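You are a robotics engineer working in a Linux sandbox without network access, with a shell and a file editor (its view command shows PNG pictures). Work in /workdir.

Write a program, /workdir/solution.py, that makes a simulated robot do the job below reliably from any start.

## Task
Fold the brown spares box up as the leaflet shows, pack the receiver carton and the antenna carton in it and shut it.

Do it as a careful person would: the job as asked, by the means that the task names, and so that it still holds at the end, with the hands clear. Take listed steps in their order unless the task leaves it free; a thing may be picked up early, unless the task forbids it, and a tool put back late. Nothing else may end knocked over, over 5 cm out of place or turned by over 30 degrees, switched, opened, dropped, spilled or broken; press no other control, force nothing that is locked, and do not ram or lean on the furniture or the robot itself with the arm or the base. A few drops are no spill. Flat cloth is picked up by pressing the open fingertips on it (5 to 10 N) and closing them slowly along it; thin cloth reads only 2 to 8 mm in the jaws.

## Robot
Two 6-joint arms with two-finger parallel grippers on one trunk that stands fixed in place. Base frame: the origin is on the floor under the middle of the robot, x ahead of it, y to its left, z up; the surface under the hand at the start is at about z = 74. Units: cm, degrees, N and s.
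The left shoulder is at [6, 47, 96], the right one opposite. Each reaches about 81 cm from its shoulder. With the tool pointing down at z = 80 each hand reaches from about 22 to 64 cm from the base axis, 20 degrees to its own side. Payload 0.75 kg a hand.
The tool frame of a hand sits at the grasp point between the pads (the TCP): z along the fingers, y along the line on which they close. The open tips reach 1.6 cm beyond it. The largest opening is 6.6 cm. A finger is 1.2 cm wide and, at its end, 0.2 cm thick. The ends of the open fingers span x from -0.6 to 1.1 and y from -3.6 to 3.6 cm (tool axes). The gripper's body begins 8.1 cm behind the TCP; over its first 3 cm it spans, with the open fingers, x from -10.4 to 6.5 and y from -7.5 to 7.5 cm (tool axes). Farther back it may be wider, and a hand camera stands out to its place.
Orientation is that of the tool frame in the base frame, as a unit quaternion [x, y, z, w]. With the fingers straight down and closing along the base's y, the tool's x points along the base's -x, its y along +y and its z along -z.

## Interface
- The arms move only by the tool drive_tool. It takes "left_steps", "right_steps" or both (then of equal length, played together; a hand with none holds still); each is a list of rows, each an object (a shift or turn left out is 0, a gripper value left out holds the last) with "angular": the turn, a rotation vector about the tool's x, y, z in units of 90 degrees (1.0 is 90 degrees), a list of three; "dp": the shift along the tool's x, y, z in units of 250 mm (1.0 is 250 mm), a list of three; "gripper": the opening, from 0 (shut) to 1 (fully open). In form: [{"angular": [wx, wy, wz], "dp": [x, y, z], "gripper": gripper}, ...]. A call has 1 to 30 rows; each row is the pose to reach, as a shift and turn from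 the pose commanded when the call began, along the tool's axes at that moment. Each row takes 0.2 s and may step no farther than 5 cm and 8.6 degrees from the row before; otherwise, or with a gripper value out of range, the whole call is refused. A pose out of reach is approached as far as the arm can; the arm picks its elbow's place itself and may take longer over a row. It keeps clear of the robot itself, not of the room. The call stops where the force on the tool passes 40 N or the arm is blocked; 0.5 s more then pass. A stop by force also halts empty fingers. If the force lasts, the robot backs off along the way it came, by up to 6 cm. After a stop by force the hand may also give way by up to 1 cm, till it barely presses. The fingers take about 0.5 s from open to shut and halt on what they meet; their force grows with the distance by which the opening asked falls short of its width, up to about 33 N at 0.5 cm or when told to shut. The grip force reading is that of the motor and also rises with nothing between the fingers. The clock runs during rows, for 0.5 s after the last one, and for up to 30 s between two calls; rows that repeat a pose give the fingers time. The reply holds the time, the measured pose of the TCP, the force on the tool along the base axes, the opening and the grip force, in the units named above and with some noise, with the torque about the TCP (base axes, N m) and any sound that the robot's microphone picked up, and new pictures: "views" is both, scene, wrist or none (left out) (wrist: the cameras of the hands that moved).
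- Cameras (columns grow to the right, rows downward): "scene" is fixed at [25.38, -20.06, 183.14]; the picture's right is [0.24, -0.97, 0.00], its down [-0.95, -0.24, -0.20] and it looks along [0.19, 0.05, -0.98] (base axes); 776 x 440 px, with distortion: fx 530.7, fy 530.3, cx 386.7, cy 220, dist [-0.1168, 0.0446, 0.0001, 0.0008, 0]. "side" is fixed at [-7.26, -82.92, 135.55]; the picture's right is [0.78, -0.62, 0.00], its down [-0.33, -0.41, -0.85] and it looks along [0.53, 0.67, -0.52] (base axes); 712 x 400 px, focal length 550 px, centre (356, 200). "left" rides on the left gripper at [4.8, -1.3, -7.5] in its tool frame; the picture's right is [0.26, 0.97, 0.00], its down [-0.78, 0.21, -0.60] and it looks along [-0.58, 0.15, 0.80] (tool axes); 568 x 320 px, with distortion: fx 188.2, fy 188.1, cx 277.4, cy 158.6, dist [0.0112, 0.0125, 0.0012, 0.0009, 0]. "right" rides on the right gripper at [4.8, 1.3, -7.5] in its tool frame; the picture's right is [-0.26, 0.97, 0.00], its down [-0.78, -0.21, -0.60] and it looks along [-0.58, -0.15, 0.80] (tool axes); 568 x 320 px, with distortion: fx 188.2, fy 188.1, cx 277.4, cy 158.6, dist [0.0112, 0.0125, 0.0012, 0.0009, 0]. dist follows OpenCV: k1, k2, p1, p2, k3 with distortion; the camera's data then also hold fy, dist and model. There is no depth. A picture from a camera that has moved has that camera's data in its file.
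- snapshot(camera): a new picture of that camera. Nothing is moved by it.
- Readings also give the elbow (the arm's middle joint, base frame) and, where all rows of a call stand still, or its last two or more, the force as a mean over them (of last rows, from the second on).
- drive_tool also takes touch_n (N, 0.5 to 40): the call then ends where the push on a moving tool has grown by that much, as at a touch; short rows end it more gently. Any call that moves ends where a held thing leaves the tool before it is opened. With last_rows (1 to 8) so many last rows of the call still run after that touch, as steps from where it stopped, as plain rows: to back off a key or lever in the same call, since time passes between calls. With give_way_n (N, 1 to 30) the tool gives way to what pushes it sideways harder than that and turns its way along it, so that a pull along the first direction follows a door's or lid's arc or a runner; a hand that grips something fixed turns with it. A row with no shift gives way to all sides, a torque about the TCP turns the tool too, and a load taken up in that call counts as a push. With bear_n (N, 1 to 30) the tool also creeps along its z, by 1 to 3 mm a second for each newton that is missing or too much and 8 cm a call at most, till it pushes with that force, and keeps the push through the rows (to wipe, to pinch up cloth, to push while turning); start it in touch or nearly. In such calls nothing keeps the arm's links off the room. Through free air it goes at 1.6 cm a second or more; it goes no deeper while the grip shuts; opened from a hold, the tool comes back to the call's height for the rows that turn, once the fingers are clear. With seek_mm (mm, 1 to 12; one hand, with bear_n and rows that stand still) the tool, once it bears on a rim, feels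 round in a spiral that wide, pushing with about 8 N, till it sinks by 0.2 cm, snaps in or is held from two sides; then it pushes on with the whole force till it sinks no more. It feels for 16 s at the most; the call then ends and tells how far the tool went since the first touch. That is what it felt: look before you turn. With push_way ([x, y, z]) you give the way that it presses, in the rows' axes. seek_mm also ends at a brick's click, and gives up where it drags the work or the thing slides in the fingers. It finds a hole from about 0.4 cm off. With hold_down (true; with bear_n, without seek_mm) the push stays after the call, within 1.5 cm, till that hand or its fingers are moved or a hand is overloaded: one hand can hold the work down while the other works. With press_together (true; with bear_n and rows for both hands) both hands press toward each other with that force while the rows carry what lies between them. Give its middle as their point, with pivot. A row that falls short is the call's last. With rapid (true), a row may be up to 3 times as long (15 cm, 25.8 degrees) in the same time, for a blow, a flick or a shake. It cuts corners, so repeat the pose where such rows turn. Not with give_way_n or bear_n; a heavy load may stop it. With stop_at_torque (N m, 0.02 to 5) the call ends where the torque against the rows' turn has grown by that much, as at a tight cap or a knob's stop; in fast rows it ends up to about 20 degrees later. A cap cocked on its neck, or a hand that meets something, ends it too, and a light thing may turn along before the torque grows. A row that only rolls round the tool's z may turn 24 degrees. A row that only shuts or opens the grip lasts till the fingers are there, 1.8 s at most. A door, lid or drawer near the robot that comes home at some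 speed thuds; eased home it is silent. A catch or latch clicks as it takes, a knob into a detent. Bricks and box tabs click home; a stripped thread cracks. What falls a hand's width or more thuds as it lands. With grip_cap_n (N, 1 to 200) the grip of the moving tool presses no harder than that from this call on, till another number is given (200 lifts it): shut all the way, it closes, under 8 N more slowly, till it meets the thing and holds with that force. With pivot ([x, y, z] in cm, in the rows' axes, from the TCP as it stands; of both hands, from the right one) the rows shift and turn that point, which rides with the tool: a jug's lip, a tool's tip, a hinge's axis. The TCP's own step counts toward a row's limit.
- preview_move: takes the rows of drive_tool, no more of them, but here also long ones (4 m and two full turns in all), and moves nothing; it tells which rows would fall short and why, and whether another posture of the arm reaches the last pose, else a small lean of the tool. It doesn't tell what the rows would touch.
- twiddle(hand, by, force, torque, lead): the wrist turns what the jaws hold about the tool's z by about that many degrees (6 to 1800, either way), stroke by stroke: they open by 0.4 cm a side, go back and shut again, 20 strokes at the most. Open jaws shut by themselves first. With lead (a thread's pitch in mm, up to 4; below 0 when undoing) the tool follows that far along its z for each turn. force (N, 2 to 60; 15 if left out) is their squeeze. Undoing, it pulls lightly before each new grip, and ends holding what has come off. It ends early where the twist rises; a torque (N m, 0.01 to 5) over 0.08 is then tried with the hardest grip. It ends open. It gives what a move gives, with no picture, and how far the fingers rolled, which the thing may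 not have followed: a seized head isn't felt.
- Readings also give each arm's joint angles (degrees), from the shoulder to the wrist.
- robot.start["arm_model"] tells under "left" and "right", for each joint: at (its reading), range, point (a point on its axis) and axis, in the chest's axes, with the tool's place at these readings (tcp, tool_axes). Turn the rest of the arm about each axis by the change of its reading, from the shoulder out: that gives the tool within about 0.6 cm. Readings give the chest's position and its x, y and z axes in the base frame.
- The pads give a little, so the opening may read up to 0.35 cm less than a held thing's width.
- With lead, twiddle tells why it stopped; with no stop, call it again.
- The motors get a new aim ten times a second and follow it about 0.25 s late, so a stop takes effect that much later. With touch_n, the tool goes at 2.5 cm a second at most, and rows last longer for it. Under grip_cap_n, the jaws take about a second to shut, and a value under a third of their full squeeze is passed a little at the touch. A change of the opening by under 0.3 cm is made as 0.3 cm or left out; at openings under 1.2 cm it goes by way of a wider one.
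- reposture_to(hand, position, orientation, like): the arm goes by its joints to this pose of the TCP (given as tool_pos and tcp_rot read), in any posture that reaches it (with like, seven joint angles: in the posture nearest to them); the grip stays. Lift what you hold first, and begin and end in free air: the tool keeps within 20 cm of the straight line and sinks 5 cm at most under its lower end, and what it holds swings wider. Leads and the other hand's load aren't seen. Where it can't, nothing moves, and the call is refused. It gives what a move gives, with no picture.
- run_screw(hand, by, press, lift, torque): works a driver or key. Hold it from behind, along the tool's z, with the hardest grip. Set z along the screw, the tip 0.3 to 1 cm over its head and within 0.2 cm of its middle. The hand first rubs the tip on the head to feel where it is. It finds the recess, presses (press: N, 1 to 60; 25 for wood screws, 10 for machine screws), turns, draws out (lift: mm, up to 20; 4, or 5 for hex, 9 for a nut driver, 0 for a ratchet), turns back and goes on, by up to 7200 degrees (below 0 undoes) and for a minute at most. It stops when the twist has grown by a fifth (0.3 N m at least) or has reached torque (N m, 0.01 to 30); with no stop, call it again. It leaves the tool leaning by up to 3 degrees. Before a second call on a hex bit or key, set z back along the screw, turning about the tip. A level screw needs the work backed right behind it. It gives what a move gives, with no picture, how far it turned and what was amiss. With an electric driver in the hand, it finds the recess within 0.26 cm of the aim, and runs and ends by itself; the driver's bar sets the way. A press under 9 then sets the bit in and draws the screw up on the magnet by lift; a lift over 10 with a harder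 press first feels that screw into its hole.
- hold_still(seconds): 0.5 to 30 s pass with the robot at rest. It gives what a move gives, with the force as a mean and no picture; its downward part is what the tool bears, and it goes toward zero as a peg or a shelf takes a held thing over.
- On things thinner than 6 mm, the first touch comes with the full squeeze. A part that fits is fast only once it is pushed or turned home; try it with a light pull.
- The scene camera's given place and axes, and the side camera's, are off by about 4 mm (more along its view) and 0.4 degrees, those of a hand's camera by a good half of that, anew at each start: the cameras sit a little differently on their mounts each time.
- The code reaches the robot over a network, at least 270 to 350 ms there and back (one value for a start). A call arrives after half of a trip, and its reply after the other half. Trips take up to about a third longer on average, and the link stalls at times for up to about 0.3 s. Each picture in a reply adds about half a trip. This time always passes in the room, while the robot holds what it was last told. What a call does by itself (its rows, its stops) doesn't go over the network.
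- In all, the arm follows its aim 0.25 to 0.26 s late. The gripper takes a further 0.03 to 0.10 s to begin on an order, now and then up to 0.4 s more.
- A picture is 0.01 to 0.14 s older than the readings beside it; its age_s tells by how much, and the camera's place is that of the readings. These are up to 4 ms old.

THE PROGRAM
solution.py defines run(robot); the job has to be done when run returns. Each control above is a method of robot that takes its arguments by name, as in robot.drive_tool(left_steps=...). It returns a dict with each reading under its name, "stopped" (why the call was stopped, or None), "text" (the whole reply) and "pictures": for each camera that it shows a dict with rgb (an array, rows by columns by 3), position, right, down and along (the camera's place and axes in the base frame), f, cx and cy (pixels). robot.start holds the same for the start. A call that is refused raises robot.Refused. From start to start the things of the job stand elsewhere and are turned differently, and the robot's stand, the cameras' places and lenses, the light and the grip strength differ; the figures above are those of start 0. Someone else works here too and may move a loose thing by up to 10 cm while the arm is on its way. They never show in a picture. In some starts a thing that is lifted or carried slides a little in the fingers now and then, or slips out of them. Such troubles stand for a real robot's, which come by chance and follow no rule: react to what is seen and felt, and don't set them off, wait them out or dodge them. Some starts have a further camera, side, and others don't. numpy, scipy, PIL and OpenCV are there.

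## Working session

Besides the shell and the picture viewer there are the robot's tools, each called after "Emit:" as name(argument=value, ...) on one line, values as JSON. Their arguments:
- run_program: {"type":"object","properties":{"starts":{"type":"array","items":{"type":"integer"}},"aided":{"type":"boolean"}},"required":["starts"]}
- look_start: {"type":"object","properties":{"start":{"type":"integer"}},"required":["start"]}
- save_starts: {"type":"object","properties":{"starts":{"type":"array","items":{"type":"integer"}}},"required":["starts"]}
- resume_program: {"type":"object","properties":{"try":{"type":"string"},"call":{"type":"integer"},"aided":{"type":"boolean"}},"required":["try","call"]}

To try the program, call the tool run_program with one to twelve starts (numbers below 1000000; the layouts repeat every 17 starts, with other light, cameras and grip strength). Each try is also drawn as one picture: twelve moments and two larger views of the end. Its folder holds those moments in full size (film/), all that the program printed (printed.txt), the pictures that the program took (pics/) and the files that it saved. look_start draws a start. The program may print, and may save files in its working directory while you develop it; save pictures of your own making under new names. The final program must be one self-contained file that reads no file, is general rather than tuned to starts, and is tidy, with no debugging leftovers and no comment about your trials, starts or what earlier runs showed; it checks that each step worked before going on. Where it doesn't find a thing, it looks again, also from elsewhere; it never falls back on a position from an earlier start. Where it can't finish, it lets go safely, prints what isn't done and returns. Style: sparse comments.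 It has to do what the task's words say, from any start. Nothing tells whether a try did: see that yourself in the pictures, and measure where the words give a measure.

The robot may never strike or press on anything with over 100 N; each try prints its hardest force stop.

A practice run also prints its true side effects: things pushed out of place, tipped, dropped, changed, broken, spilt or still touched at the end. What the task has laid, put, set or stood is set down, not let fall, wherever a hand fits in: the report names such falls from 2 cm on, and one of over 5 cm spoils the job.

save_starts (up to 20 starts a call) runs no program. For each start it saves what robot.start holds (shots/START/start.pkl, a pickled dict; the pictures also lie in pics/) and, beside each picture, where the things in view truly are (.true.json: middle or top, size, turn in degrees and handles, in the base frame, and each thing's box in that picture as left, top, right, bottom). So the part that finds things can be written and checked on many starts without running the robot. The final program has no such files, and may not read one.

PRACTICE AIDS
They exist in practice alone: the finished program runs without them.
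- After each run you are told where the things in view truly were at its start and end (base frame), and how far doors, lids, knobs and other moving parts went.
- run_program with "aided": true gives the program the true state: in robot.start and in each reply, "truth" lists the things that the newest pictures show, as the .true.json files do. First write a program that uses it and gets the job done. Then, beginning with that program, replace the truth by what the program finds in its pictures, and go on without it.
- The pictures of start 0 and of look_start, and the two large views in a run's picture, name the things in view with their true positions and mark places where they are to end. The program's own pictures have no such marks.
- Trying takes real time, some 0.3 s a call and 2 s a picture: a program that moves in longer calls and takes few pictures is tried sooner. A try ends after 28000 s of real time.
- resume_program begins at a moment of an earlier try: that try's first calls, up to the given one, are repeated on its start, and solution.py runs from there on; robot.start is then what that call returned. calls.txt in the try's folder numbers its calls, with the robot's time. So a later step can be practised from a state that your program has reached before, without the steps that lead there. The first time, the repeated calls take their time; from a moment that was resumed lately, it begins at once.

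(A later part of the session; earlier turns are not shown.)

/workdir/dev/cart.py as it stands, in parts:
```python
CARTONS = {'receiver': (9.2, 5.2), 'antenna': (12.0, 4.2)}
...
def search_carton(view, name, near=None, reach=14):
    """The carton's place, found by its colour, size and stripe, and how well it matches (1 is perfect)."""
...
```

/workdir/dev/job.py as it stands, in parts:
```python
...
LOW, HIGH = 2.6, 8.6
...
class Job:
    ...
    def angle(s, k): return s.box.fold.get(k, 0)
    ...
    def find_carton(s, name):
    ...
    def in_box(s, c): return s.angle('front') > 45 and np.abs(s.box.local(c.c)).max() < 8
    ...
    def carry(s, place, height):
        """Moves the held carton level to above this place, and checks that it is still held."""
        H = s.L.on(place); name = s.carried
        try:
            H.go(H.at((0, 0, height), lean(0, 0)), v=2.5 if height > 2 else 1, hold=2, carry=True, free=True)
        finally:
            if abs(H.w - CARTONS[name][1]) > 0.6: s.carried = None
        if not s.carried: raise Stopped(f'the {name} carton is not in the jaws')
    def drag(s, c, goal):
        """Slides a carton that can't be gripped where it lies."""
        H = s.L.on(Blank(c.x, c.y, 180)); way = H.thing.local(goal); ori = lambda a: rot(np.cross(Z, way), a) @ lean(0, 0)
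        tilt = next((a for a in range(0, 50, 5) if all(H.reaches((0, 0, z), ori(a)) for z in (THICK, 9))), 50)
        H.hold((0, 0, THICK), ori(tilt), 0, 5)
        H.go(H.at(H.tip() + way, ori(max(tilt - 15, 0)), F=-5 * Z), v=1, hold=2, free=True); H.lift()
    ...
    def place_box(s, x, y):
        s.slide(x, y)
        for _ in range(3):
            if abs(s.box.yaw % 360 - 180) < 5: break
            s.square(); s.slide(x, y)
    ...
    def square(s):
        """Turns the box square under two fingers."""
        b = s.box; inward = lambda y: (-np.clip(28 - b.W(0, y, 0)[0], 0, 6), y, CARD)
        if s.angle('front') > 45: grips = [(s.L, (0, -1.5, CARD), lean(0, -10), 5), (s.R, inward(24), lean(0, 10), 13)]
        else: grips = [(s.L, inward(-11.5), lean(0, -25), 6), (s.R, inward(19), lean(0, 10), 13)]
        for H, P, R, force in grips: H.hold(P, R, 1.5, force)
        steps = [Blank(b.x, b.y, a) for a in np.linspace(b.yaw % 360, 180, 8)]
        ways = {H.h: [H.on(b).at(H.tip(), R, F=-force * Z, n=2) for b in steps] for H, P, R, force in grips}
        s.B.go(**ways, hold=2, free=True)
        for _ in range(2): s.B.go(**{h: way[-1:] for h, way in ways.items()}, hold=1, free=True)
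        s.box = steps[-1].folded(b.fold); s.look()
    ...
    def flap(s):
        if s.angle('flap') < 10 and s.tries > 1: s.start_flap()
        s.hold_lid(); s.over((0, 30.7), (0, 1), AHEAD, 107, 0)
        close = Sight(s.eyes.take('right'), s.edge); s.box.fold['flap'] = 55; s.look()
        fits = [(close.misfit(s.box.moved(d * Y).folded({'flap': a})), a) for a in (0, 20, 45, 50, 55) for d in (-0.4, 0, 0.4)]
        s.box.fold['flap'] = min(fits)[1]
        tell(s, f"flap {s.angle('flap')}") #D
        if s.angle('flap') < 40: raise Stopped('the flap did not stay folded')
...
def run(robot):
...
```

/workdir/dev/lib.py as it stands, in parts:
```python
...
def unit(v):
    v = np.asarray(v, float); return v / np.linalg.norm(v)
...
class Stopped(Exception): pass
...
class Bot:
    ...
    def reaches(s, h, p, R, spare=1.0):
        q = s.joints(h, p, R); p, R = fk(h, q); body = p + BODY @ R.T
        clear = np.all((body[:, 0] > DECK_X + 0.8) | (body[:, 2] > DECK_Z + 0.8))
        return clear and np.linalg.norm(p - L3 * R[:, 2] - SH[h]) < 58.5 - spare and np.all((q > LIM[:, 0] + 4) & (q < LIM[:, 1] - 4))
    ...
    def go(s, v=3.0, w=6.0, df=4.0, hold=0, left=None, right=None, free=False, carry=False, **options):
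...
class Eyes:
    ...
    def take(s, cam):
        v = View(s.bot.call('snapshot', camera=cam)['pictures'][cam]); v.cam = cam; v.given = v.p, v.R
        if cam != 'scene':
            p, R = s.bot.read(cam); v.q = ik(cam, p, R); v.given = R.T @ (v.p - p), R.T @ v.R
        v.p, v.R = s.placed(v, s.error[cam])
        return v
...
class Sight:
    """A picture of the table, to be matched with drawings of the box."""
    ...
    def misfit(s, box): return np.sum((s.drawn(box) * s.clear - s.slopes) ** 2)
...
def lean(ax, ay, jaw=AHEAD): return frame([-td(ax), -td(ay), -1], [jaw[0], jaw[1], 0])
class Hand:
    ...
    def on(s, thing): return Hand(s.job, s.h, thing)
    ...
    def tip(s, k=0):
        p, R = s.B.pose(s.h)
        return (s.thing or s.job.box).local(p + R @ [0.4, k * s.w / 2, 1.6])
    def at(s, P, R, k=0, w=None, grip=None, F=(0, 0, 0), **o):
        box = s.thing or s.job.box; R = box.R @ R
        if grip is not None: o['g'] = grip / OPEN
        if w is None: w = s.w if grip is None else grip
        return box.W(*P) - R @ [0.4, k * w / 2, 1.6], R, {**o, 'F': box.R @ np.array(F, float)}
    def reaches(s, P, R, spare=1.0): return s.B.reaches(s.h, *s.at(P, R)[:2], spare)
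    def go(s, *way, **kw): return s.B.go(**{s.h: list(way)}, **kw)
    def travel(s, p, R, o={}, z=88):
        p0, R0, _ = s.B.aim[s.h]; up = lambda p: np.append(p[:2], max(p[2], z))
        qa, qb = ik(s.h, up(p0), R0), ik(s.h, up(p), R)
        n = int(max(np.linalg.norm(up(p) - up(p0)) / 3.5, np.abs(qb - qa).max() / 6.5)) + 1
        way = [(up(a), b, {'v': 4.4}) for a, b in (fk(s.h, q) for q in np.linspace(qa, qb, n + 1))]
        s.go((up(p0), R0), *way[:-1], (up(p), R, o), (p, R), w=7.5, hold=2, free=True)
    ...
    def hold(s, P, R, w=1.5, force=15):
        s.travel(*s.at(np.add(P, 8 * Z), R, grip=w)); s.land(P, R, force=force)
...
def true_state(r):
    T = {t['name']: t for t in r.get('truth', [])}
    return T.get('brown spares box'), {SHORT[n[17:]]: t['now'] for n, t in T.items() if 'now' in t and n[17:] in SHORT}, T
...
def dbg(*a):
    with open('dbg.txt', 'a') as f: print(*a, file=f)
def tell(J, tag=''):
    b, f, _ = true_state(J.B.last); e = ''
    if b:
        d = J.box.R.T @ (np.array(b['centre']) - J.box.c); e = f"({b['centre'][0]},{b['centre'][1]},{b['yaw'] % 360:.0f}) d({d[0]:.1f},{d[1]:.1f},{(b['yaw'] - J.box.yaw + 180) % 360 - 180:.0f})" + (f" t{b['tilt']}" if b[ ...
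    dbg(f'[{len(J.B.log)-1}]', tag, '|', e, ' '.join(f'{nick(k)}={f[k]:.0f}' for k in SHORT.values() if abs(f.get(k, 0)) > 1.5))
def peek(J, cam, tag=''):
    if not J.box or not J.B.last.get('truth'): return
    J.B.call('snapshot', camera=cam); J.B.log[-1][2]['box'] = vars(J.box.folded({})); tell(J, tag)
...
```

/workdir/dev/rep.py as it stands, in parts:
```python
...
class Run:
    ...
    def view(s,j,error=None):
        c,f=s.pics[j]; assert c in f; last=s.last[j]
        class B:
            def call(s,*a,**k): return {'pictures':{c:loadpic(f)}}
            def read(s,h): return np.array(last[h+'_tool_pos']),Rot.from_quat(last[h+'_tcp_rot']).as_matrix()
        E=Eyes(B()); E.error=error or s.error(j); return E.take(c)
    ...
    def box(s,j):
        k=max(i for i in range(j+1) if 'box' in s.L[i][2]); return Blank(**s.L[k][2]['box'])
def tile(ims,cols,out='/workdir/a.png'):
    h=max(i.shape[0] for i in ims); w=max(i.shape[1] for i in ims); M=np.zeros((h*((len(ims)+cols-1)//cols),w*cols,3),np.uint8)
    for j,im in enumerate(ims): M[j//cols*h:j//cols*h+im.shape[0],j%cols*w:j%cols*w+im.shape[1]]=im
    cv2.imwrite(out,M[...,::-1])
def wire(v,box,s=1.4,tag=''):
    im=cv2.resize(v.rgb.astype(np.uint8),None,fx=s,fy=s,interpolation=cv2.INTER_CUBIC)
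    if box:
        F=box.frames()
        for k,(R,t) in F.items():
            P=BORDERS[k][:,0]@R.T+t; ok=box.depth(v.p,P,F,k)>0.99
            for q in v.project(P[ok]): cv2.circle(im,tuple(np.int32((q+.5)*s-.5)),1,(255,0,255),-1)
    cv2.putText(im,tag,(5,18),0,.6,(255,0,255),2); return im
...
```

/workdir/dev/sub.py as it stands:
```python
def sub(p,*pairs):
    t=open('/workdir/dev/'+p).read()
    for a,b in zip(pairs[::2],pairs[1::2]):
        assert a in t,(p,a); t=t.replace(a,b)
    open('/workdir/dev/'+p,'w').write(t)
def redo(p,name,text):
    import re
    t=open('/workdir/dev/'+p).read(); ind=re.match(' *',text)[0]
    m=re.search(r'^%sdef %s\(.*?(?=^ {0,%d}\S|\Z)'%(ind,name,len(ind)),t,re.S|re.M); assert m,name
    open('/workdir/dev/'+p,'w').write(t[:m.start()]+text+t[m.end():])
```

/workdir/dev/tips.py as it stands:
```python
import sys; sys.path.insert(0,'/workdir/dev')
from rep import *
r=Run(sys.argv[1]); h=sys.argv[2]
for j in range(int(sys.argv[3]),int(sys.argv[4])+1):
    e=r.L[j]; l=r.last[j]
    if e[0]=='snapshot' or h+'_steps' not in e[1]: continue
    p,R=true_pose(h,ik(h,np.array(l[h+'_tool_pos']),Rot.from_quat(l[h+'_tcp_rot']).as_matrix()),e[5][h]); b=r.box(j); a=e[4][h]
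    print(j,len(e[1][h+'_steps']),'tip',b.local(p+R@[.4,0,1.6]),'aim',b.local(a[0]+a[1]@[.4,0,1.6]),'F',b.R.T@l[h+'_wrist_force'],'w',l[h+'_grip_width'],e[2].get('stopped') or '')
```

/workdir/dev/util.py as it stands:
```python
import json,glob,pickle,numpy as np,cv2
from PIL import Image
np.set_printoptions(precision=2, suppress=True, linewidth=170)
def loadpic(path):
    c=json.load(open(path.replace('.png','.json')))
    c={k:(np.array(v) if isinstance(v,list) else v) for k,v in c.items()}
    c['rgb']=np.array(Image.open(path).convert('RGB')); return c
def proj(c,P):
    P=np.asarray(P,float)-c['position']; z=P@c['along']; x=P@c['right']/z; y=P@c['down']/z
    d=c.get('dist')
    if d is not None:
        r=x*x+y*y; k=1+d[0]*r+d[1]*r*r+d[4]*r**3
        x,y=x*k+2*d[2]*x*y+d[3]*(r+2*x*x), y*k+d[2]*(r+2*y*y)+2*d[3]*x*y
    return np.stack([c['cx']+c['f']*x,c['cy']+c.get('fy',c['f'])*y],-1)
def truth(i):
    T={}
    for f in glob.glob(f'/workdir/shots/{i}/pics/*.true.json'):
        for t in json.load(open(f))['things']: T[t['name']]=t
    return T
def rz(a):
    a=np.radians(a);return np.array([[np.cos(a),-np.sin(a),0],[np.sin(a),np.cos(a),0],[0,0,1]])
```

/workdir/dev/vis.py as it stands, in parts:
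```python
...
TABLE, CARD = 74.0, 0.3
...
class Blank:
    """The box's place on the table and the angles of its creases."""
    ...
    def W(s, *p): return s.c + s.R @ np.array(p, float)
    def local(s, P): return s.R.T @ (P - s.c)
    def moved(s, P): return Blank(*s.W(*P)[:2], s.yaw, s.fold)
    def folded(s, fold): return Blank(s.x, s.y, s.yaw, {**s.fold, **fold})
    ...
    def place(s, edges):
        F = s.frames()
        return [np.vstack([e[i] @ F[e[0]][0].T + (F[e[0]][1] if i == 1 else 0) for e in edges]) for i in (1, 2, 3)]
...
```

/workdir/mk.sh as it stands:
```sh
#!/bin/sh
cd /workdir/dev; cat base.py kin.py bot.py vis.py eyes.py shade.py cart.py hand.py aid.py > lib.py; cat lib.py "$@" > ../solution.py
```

```bash
cd /workdir; python3 dev/tips.py 061 right 128 136; python3 dev/tips.py 061 left 124 136; echo;  python3 dev/tips.py 061 right 278 288; python3 dev/tips.py 061 left 275 288; python3 dev/tips.py 061 right 150 162
cat > /tmp/t.py <<'EOF'
import sys,json,time; sys.path.insert(0,'/workdir/dev'); sys.path.insert(0,'/workdir')
from rep import *
r=Run('061'); print([(j,r.pics[j][0]) for j in r.pics if 45<j<60 or 690<j<702])
ims=[r.view(j).rgb.astype(np.uint8) for j in (49,53,696,721) if j in r.pics]
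for j in (696,721):
    v=r.view(j); sg=Sight(v,17.75); b=r.box(j+5)
    for d in (-.8,-.4,0,.4,.8):
        m=np.array([sg.misfit(b.moved(d*Y).folded({'flap':a})) for a in range(0,75,5)]); print(j,d,np.int32(m-sg.misfit(b.folded({'flap':0}))))
    ims.append(wire(v,b.folded({'flap':57}),1))
tile(ims,3)
EOF
python3 /tmp/t.py
```

```text
130 17 tip [-5.91 19.4   8.34] aim [-5.42 19.    8.3 ] F [-0.31 -1.31  3.4 ] w 1.52 
131 9 tip [-5.39 18.91  1.19] aim [-5.42 19.    1.3 ] F [ 0.28 -1.99  3.8 ] w 1.52 
132 4 tip [-5.36 18.96  0.89] aim [-5.42 19.    0.9 ] F [-0.15 -1.19  3.2 ] w 1.52 
133 4 tip [-5.34 18.89  0.4 ] aim [-5.42 19.    0.  ] F [ 0.82  4.81 22.2 ] w 1.6 
134 4 tip [-5.33 18.99  0.38] aim [-5.34 18.89  0.4 ] F [-1.25 -0.13 19.5 ] w 1.44 
135 18 tip [-11.68  15.28   0.43] aim [-15.16  12.63   0.38] F [-2.11 -2.06  4.6 ] w 1.56 stopped in row 14 (right hand): the force on the tool passed its limit at 40 N (the readings are from after the stop); the commanded pose is now the measured one
124 20 tip [  0.41 -11.73   7.19] aim [  0.  -11.5   8.3] F [ 5.13 -1.81  1.6 ] w 1.48 
126 9 tip [ -0.14 -11.42   1.23] aim [  0.  -11.5   1.3] F [ 3.78 -2.14  2.1 ] w 1.48 
127 4 tip [ -0.32 -11.41   1.17] aim [  0.  -11.5   0.9] F [-1.74 -0.47  2.  ] w 1.48 
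128 4 tip [ -0.33 -11.47   0.71] aim [  0.  -11.5   0. ] F [-0.33 -0.23  4.8 ] w 1.44 
129 2 tip [ -0.33 -11.49   0.7 ] aim [ -0.33 -11.47   0.71] F [ 8.06 -1.13  5.8 ] w 1.41 
135 18 tip [  4.32 -11.57   0.89] aim [ 6.23 -9.66  0.68] F [ 7.84 -1.16  2.3 ] w 1.48 stopped in row 14 (right hand): the force on the tool passed its limit at 40 N (the readings are from after the stop); the commanded pose is now the measured one

281 15 tip [-0.04 19.12  7.92] aim [-0.  19.   8.3] F [-1.36 -1.09  3.7 ] w 1.48 
282 9 tip [-0.08 18.97  1.31] aim [-0.  19.   1.3] F [-1.   -1.55  3.5 ] w 1.48 
283 4 tip [-0.   19.1   0.91] aim [-0.  19.   0.9] F [-0.72  0.81  2.6 ] w 1.48 
284 4 tip [ 0.08 19.03  0.38] aim [-0. 19.  0.] F [ 1.81  2.97 16.9 ] w 1.56 
285 4 tip [ 0.09 19.13  0.36] aim [ 0.08 19.03  0.38] F [-3.19 -1.04 14.5 ] w 1.37 
286 18 tip [-1.14 18.68  0.37] aim [-2.5  18.96  0.36] F [14.86  3.54 23.8 ] w 1.41 
287 3 tip [-1.37 18.61  0.4 ] aim [-2.5  18.96  0.36] F [-0.4  -0.05  4.3 ] w 1.48 stopped in row 3 (right hand): the force on the tool passed its limit at 40 N (the readings are from after the stop); the commanded pose is now the measured one
275 20 tip [  0.69 -11.57   7.75] aim [  0.  -11.5   8.3] F [ 1.71 -0.68  2.  ] w 1.52 
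277 9 tip [  0.42 -11.52   1.09] aim [  0.  -11.5   1.3] F [ 4.77 -1.67  2.7 ] w 1.52 
278 4 tip [  0.08 -11.37   0.93] aim [  0.  -11.5   0.9] F [ 3.55 -2.34  3.2 ] w 1.52 
279 4 tip [ -0.31 -11.09   0.73] aim [  0.  -11.5   0. ] F [ 5.84 -5.06  9.3 ] w 1.48 
280 2 tip [ -0.33 -11.09   0.71] aim [ -0.31 -11.09   0.73] F [ 8.1  -5.35  9.7 ] w 1.48 
286 18 tip [ -0.04 -11.7    0.71] aim [  1.11 -11.     0.69] F [-8.43  4.1   2.5 ] w 1.44 
287 3 tip [  0.37 -11.63   0.73] aim [  1.11 -11.     0.69] F [ 3.72 -2.12  2.4 ] w 1.52 stopped in row 3 (right hand): the force on the tool passed its limit at 40 N (the readings are from after the stop); the commanded pose is now the measured one
153 14 tip [-0.01 19.06  8.29] aim [ 0.  19.   8.3] F [-0.45 -1.28  3.1 ] w 1.52 
154 9 tip [-0.11 19.19  1.34] aim [ 0.  19.   1.3] F [-1.66 -1.43  3.3 ] w 1.52 
155 4 tip [-0.07 18.94  1.  ] aim [ 0.  19.   0.9] F [-1.79 -1.36  2.5 ] w 1.52 
156 4 tip [-0.05 18.93  0.41] aim [ 0. 19.  0.] F [ 1.03  5.31 22.5 ] w 1.63 
157 4 tip [-0.05 18.99  0.4 ] aim [-0.05 18.93  0.41] F [ 1.1   3.67 17.3 ] w 1.52 
158 18 tip [-3.93 18.12  0.4 ] aim [-5.44 18.19  0.4 ] F [15.75  6.34 25.2 ] w 1.44 
159 3 tip [-4.98 18.09  0.39] aim [-5.44 18.19  0.4 ] F [15.5   5.43 23.7 ] w 1.41 
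160 3 tip [-5.22 18.03  0.38] aim [-5.44 18.19  0.4 ] F [11.19  1.65 20.4 ] w 1.41 
[(46, 'right'), (49, 'left'), (53, 'left'), (55, 'scene'), (693, 'right'), (696, 'right'), (701, 'scene')]
696 -0.8 [ 69  66  66  66  69  69  63  55  62  82 135 167 153 153 155]
696 -0.4 [ 22  27  27  30  34  34  36  31  27   8  12  64 127 126 120]
696 0 [  0   4   9  11  16  20  30  31  33  33  20   0  47 144 160]
696 0.4 [ 38  44  50  58  63  69  77  80  90  88  87  84  63 102 212]
696 0.8 [103 109 119 126 132 137 144 156 158 162 161 154 147 126 163]
721 -0.8 [ 54  54  54  56  58  56  51  47  40  45  99 152 156 148 148]
721 -0.4 [ 18  22  23  26  29  32  31  29  27   6  -5  29 110 133 122]
721 0 [  0   3   7  10  14  16  25  29  33  31  28   2  16 118 172]
721 0.4 [ 37  43  49  56  61  66  74  77  85  85  88  83  69  77 182]
721 0.8 [ 94 100 108 116 120 126 131 143 148 150 151 145 142 127 130]
```

View /workdir/a.png

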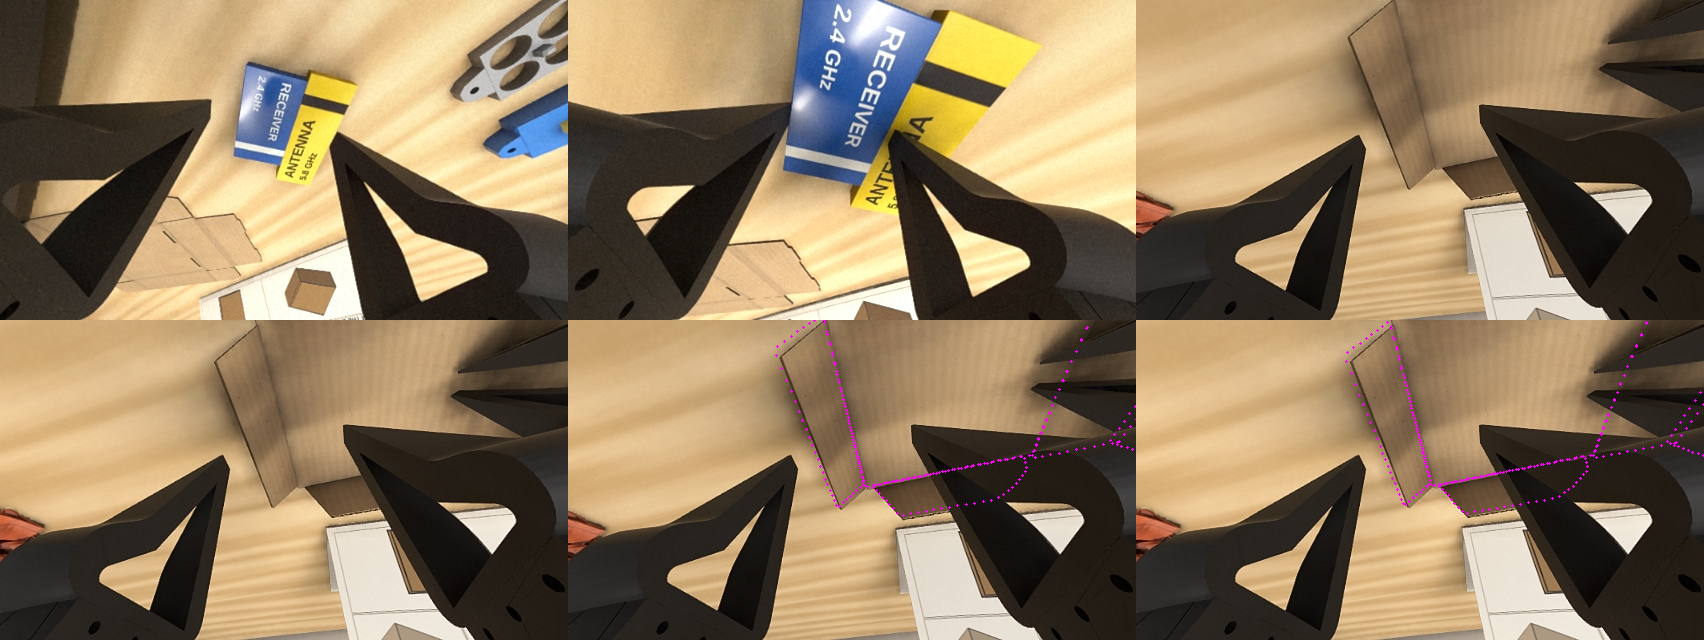

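```bash
cd /workdir
cat > /tmp/p.py <<'EOF'
import sys; sys.path.insert(0,'/workdir/dev')
from sub import *
redo('job.py','fetch','''    def approach(s, name):
        """Brings the left hand over a carton that it can grip; gives the carton's place."""
        R = lean(0, 0); grippable = lambda c: s.L.on(c).reaches((0, 0, 0.6), R)
        for _ in range(6):
            if name not in s.cartons: s.find_carton(name)
            c = s.cartons.pop(name); c.yaw = (c.yaw - 90) % 180 + 90; boxed = s.in_box(c)
            if not grippable(c):
                goals = [Blank(*(c.c + far * unit([34, 30, TABLE] - c.c))[:2], c.yaw) for far in range(2, 14)]
                s.drag(c, next((b for a, b in zip(goals, goals[1:]) if grippable(a)), goals[-1]).c); continue
            if boxed and np.linalg.norm(c.c - s.box.c) > 3.6:
                s.R.hold((0, 11.5, CARD), lean(0, 25)); s.drag(c, s.box.c); continue
            s.L.travel(*s.L.on(c).at((3.5, 0, 9), R, grip=CARTONS[name][1] + 1.4)); view = s.eyes.take('left')
            seen, score = search_carton(view, name, c)
            t = true_state(s.B.last)[2].get(name + ' carton'); dbg(f'[{len(s.B.log) - 1}] hover {name} {seen.x:.1f} {seen.y:.1f} {seen.yaw} {score:.2f}', t and (t['centre'], t['yaw'] % 180)) #D
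            if score < (0.25 if boxed else 0.42): continue
            seen.yaw = (seen.yaw - c.yaw + 90) % 180 - 90 + c.yaw
            if np.linalg.norm(seen.c - c.c) > 2 or abs(seen.yaw - c.yaw) > 20: s.cartons[name] = seen
            elif not boxed and (other := neighbour(view, name, seen)): s.drag(seen, seen.c + 3 * unit(seen.c - other.c))
            else: return seen
        raise Stopped(f'the {name} carton does not stay put')
    def fetch(s, name):
        """Takes a carton by its long sides with the left hand and lifts it clear."""
        c = s.approach(name); H = s.L.on(c); R = lean(0, 0); floor = CARD * s.in_box(c)
        H.go(H.at((0, 0, 7), R), H.at((0, 0, 2.5), R), v=2, hold=2, free=True)
        H.go(H.at((0, 0, floor + 0.45), R), v=0.7, hold=2)
        H.go(H.at((0, 0, floor + 0.45), R, grip=0), hold=5, grip_cap_n=15)
        peek(s, H.h, f'gripped {H.w} {H.squeeze} {H.tip()}') #D
        s.carried = name; s.carry(c, HIGH if floor else LOW)
        return c
''')
open('/workdir/dev/cart.py','a').write('''def neighbour(view, name, carton):
    """The other carton, if it lies where a finger has to go down beside this one."""
    other_name, = CARTONS.keys() - {name}; other, score = search_carton(view, other_name, carton, 11)
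    fingers = np.array([other.local(carton.W(0, u * (CARTONS[name][1] / 2 + 0.8), 0))[:2] for u in (1, -1)])
    if score > 0.4 and np.any(np.all(abs(fingers) < np.divide(CARTONS[other_name], 2) + 0.5, 1)): return other
''')
sub('job.py',"lean(0, -10), 5), (s.R, inward(24), lean(0, 10), 13)]","lean(0, -10), 5), (s.R, inward(22), lean(0, 10), 10)]",
"[(s.L, inward(-11.5), lean(0, -25), 6), (s.R, inward(19), lean(0, 10), 13)]","[(s.L, inward(-17), lean(0, -15), 6), (s.R, inward(11.5), lean(0, 10), 9)]",
"- 180) < 5: break","- 180) < 6: break",
"        close = Sight(s.eyes.take('right')","        s.R.go(s.R.at((0, 40, 9), lean(0, 0)), hold=2)\n        close = Sight(s.eyes.take('right')",
"tell(s, f\"flap {s.angle('flap')}\")","tell(s, f\"flap {s.angle('flap')} {np.int32(np.min(np.reshape(fits, (5, 3, 2))[..., 0], 1) - min(fits)[0])}\")")
EOF
python3 /tmp/p.py; ./mk.sh job.py; python3 -c "import solution"; python3 --version; cat > /tmp/t.py <<'EOF'
import sys,json,time; sys.path.insert(0,'/workdir/dev'); sys.path.insert(0,'/workdir')
from rep import *
r=Run('061')
for j,name,near in ((49,'receiver',Blank(32,28,0)),(89,'receiver',Blank(32,28,0)),(728,'receiver',Blank(30,53,0)),(107,'antenna',Blank(35,37,0))):
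    v=r.view(j); c,sc=search_carton(v,name,near); o=neighbour(v,name,c); print(j,vars(c),o and vars(o))
EOF
python3 /tmp/t.py
```

```text
Python 3.13.15
49 {'x': np.float64(32.5), 'y': np.float64(27.75), 'yaw': 120, 'fold': {}} {'x': np.float64(37.5), 'y': np.float64(29.5), 'yaw': 117, 'fold': {}}
89 {'x': np.float64(32.0), 'y': np.float64(28.25), 'yaw': 120, 'fold': {}} {'x': np.float64(38.0), 'y': np.float64(29.0), 'yaw': 117, 'fold': {}}
728 {'x': np.float64(30.0), 'y': np.float64(53.25), 'yaw': 0, 'fold': {}} None
107 {'x': np.float64(35.5), 'y': np.float64(36.75), 'yaw': 114, 'fold': {}} None
```

Emit:
run_program(starts=[23,18], aided=true)

```text
start 23: the program ran to its end; ended at 1948 s after 853 calls; force stops 0; side effects: none; picture: runs/062_start23/film.png
truly, at the start (base frame, cm): brown spares box middle [40.8, -3.2, 74.1], turned 145.0 degrees; receiver carton middle [31.0, 24.7, 74.8], turned 65.0 degrees; brown spares box inside top [40.7, -3.4, 74.3], turned 145.0 degrees; antenna carton middle [43.6, 30.9, 74.8], turned -27.0 degrees; brown spares box right front ear middle [38.1, 12.3, 74.1], turned to -0.0 degrees (shut 90.0, open 0.0); brown spares box inner wall middle [50.9, 11.5, 74.1], turned to -0.0 degrees (shut 90.0, open 0.0); brown spares box wall top middle [49.1, 8.9, 74.1], turned to -0.0 degrees (shut 90.0, open 0.0); brown spares box right back ear middle [25.3, -6.3, 74.1], turned to 0.0 degrees (shut 90.0, open 0.0); grey cell spacer middle [49.0, 48.5, 75.0], turned -90.0 degrees; brown spares box front wall middle [47.3, 6.2, 74.1], turned to -0.0 degrees (shut 90.0, open 0.0); brown spares box right side middle [31.7, 3.0, 74.1], turned to -0.0 degrees (shut 90.0, open 0.0); brown spares box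 back wall middle [34.3, -12.7, 74.1], turned to -0.0 degrees (shut 90.0, open 0.0); brown spares box right lid wing middle [19.6, -16.5, 74.1], turned to 0.0 degrees (shut 90.0, open 0.0); brown spares box lid middle [28.0, -21.8, 74.1], turned to 0.0 degrees (shut 90.0, open 0.0); blue pack lid middle [57.7, 48.5, 75.7], turned -90.0 degrees; brown spares box left back ear middle [43.5, -18.8, 74.1], turned to 0.0 degrees (shut 90.0, open 0.0)
truly, at the end (base frame, cm): brown spares box middle [38.9, 9.1, 74.1], turned 180.0 degrees; receiver carton middle [38.3, 5.9, 75.1], turned 0.0 degrees; brown spares box inside top [38.9, 8.9, 74.3], turned 180.0 degrees; antenna carton middle [38.9, 11.8, 75.1], turned 0.0 degrees; brown spares box wall top middle [38.9, 17.5, 79.9], turned to 90.2 degrees (shut 90.0, open 0.0); orange t-shirt middle [43.3, -67.2, 78.0], its own corners (two of the hem, then the upper outer ends) [[44.3, -55.5, 74.2], [45.2, -68.3, 74.2], [32.9, -57.1, 74.2], [50.4, -59.9, 74.1]], the middle of its top edge [40.9, -80.6, 74.5], 13% lying open; brown spares box right front ear middle [33.7, 17.5, 77.0], turned to 89.6 degrees (shut 90.0, open 0.0); grey cell spacer middle [49.0, 48.5, 75.0], turned -90.0 degrees; brown spares box front wall middle [38.9, 17.8, 77.0], turned to 89.5 degrees (shut 90.0, open 0.0); brown spares box inner wall middle [38.9, 17.1, 77.0], turned to 89.1 degrees (shut 90.0, open 0.0); brown spares box lid flap middle [38.9, 16.6, 77.0], turned to 86.0 degrees (shut 90.0, open 0.0); brown spares box left front ear middle [44.2, 17.4, 77.0], turned to 89.6 degrees (shut 90.0, open 0.0); blue pack lid middle [57.7, 48.5, 75.7], turned -90.0 degrees; brown spares box right side middle [30.7, 9.2, 77.0], turned to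 89.5 degrees (shut 90.0, open 0.0); brown spares box right lid wing middle [31.2, 8.7, 77.4], turned to 90.6 degrees (shut 90.0, open 0.0); brown spares box lid middle [38.9, 8.4, 79.6], turned to 93.9 degrees (shut 90.0, open 0.0)
truly, parts that move: brown spares box right front ear turns from 90 (shut) to 0 (open) degrees: -0 at the start, -3 to 151.3 on the way, 89.6 at the end; brown spares box inner wall turns from 90 (shut) to 0 (open) degrees: -0 at the start, -0 to 107.4 on the way, 89.1 at the end; brown spares box wall top turns from 90 (shut) to 0 (open) degrees: -0 at the start, -0.1 to 97.8 on the way, 90.2 at the end; brown spares box right back ear turns from 90 (shut) to 0 (open) degrees: 0 at the start, -3 to 160.4 on the way, 89.6 at the end; brown spares box front wall turns from 90 (shut) to 0 (open) degrees: -0 at the start, -0.2 to 90.5 on the way, 89.5 at the end; brown spares box right side turns from 90 (shut) to 0 (open) degrees: -0 at the start, -0 to 136 on the way, 89.5 at the end; brown spares box back wall turns from 90 (shut) to 0 (open) degrees: -0 at the start, -0.4 to 90.5 on the way, 87.9 at the end; brown spares box right lid wing turns from 90 (shut) to 0 (open) degrees: 0 at the start, 0 to 163.3 on the way, 90.6 at the end
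Trouble (fold the far side up): the card slipped out of the pinch
Trouble (fold the far side up): the card did not stay folded
Trouble (fold the back wall up): the card slipped out of the pinch

start 18: the program ran to its end; ended at 1817 s after 809 calls; force stops 0; side effects: none; picture: runs/062_start18/film.png
truly, at the start (base frame, cm): brown spares box middle [31.5, -18.0, 74.1], turned -158.0 degrees; receiver carton middle [28.6, 20.9, 74.8], turned -101.0 degrees; brown spares box inside top [31.5, -18.1, 74.3], turned -158.0 degrees; antenna carton middle [39.2, 14.9, 74.8], turned 54.0 degrees; brown spares box front wall middle [27.1, -7.3, 74.1], turned to -0.0 degrees (shut 90.0, open 0.0); brown spares box left side middle [41.7, -13.8, 74.1], turned to -0.0 degrees (shut 90.0, open 0.0); brown spares box left front ear middle [37.4, -3.4, 74.1], turned to -0.0 degrees (shut 90.0, open 0.0); brown spares box wall top middle [25.9, -4.3, 74.1], turned to -0.0 degrees (shut 90.0, open 0.0); brown spares box inner wall middle [24.7, -1.4, 74.1], turned to -0.0 degrees (shut 90.0, open 0.0); brown spares box right side middle [21.2, -22.1, 74.1], turned to -0.0 degrees (shut 90.0, open 0.0); brown spares box right front ear middle [17.0, -11.7, 74.1], turned to -0.0 degrees (shut 90.0, open 0.0); brown spares box back wall middle [35.8, -28.7, 74.1], turned to -0.0 degrees (shut 90.0, open 0.0); brown spares box left back ear middle [45.9, -24.3, 74.1], turned to 0.0 degrees (shut 90.0, open 0.0); brown spares box right back ear middle [25.5, -32.5, 74.1], turned to 0.0 degrees (shut 90.0, open 0.0); box leaflet middle [64.9, -13.8, 87.3], turned -97.0 degrees; brown spares box lid middle [39.9, -38.8, 74.1], turned to 0.0 degrees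 (shut 90.0, open 0.0)
truly, at the end (base frame, cm): brown spares box middle [39.4, 8.6, 74.1], turned 176.0 degrees; receiver carton middle [38.6, 5.4, 75.1], turned 176.0 degrees; brown spares box inside top [39.4, 8.4, 74.3], turned 176.0 degrees; antenna carton middle [39.0, 11.3, 75.1], turned -5.0 degrees; grey cell spacer middle [44.2, 37.2, 75.0], turned -88.0 degrees; cell holder middle [46.0, 57.0, 79.4], turned -90.0 degrees; brown spares box wall top middle [40.1, 16.9, 79.9], turned to 89.4 degrees (shut 90.0, open 0.0); blue pack lid middle [52.7, 38.5, 75.7], turned -90.0 degrees; brown spares box front wall middle [40.1, 17.3, 77.0], turned to 89.5 degrees (shut 90.0, open 0.0); brown spares box inner wall middle [40.0, 16.5, 77.0], turned to 89.9 degrees (shut 90.0, open 0.0); brown spares box lid flap middle [40.0, 16.1, 77.1], turned to 86.9 degrees (shut 90.0, open 0.0); gold thumb nut middle [54.2, 50.8, 74.6], turned -90.0 degrees; brown spares box left front ear middle [45.3, 16.5, 77.0], turned to 89.6 degrees (shut 90.0, open 0.0); orange t-shirt middle [38.3, -77.2, 78.0], its own corners (two of the hem, then the upper outer ends) [[39.3, -65.5, 74.2], [40.2, -78.3, 74.2], [27.9, -67.1, 74.2], [45.4, -69.9, 74.1]], the middle of its top edge [35.9, -90.6, 74.5], 13% lying open; orange fuse middle [59.7, 39.5, 75.9], turned -90.0 degrees; brown spares box right side middle [31.3, 9.2, 77.0], turned to 89.4 degrees (shut 90.0, open 0.0)
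truly, parts that move: brown spares box front wall turns from 90 (shut) to 0 (open) degrees: -0 at the start, -0.2 to 90.5 on the way, 89.5 at the end; brown spares box left side turns from 90 (shut) to 0 (open) degrees: -0 at the start, -0.1 to 134.4 on the way, 89.4 at the end; brown spares box left front ear turns from 90 (shut) to 0 (open) degrees: -0 at the start, -0.4 to 145 on the way, 89.6 at the end; brown spares box wall top turns from 90 (shut) to 0 (open) degrees: -0 at the start, -0.2 to 97.4 on the way, 89.4 at the end; brown spares box inner wall turns from 90 (shut) to 0 (open) degrees: -0 at the start, -0.1 to 108.4 on the way, 89.9 at the end; brown spares box right side turns from 90 (shut) to 0 (open) degrees: -0 at the start, -0 to 129.8 on the way, 89.4 at the end; brown spares box right front ear turns from 90 (shut) to 0 (open) degrees: -0 at the start, -0 to 146 on the way, 89.6 at the end; brown spares box back wall turns from 90 (shut) to 0 (open) degrees: -0 at the start, -0 to 90.5 on the way, 88.1 at the end
Trouble (fold the near side up): the card slipped out of the pinch
Trouble (fold the back wall up): the card slipped out of the pinch
Trouble (fold the far wing in): the card slipped out of the pinch
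Trouble (fold the near wing in): the card slipped out of the pinch
```

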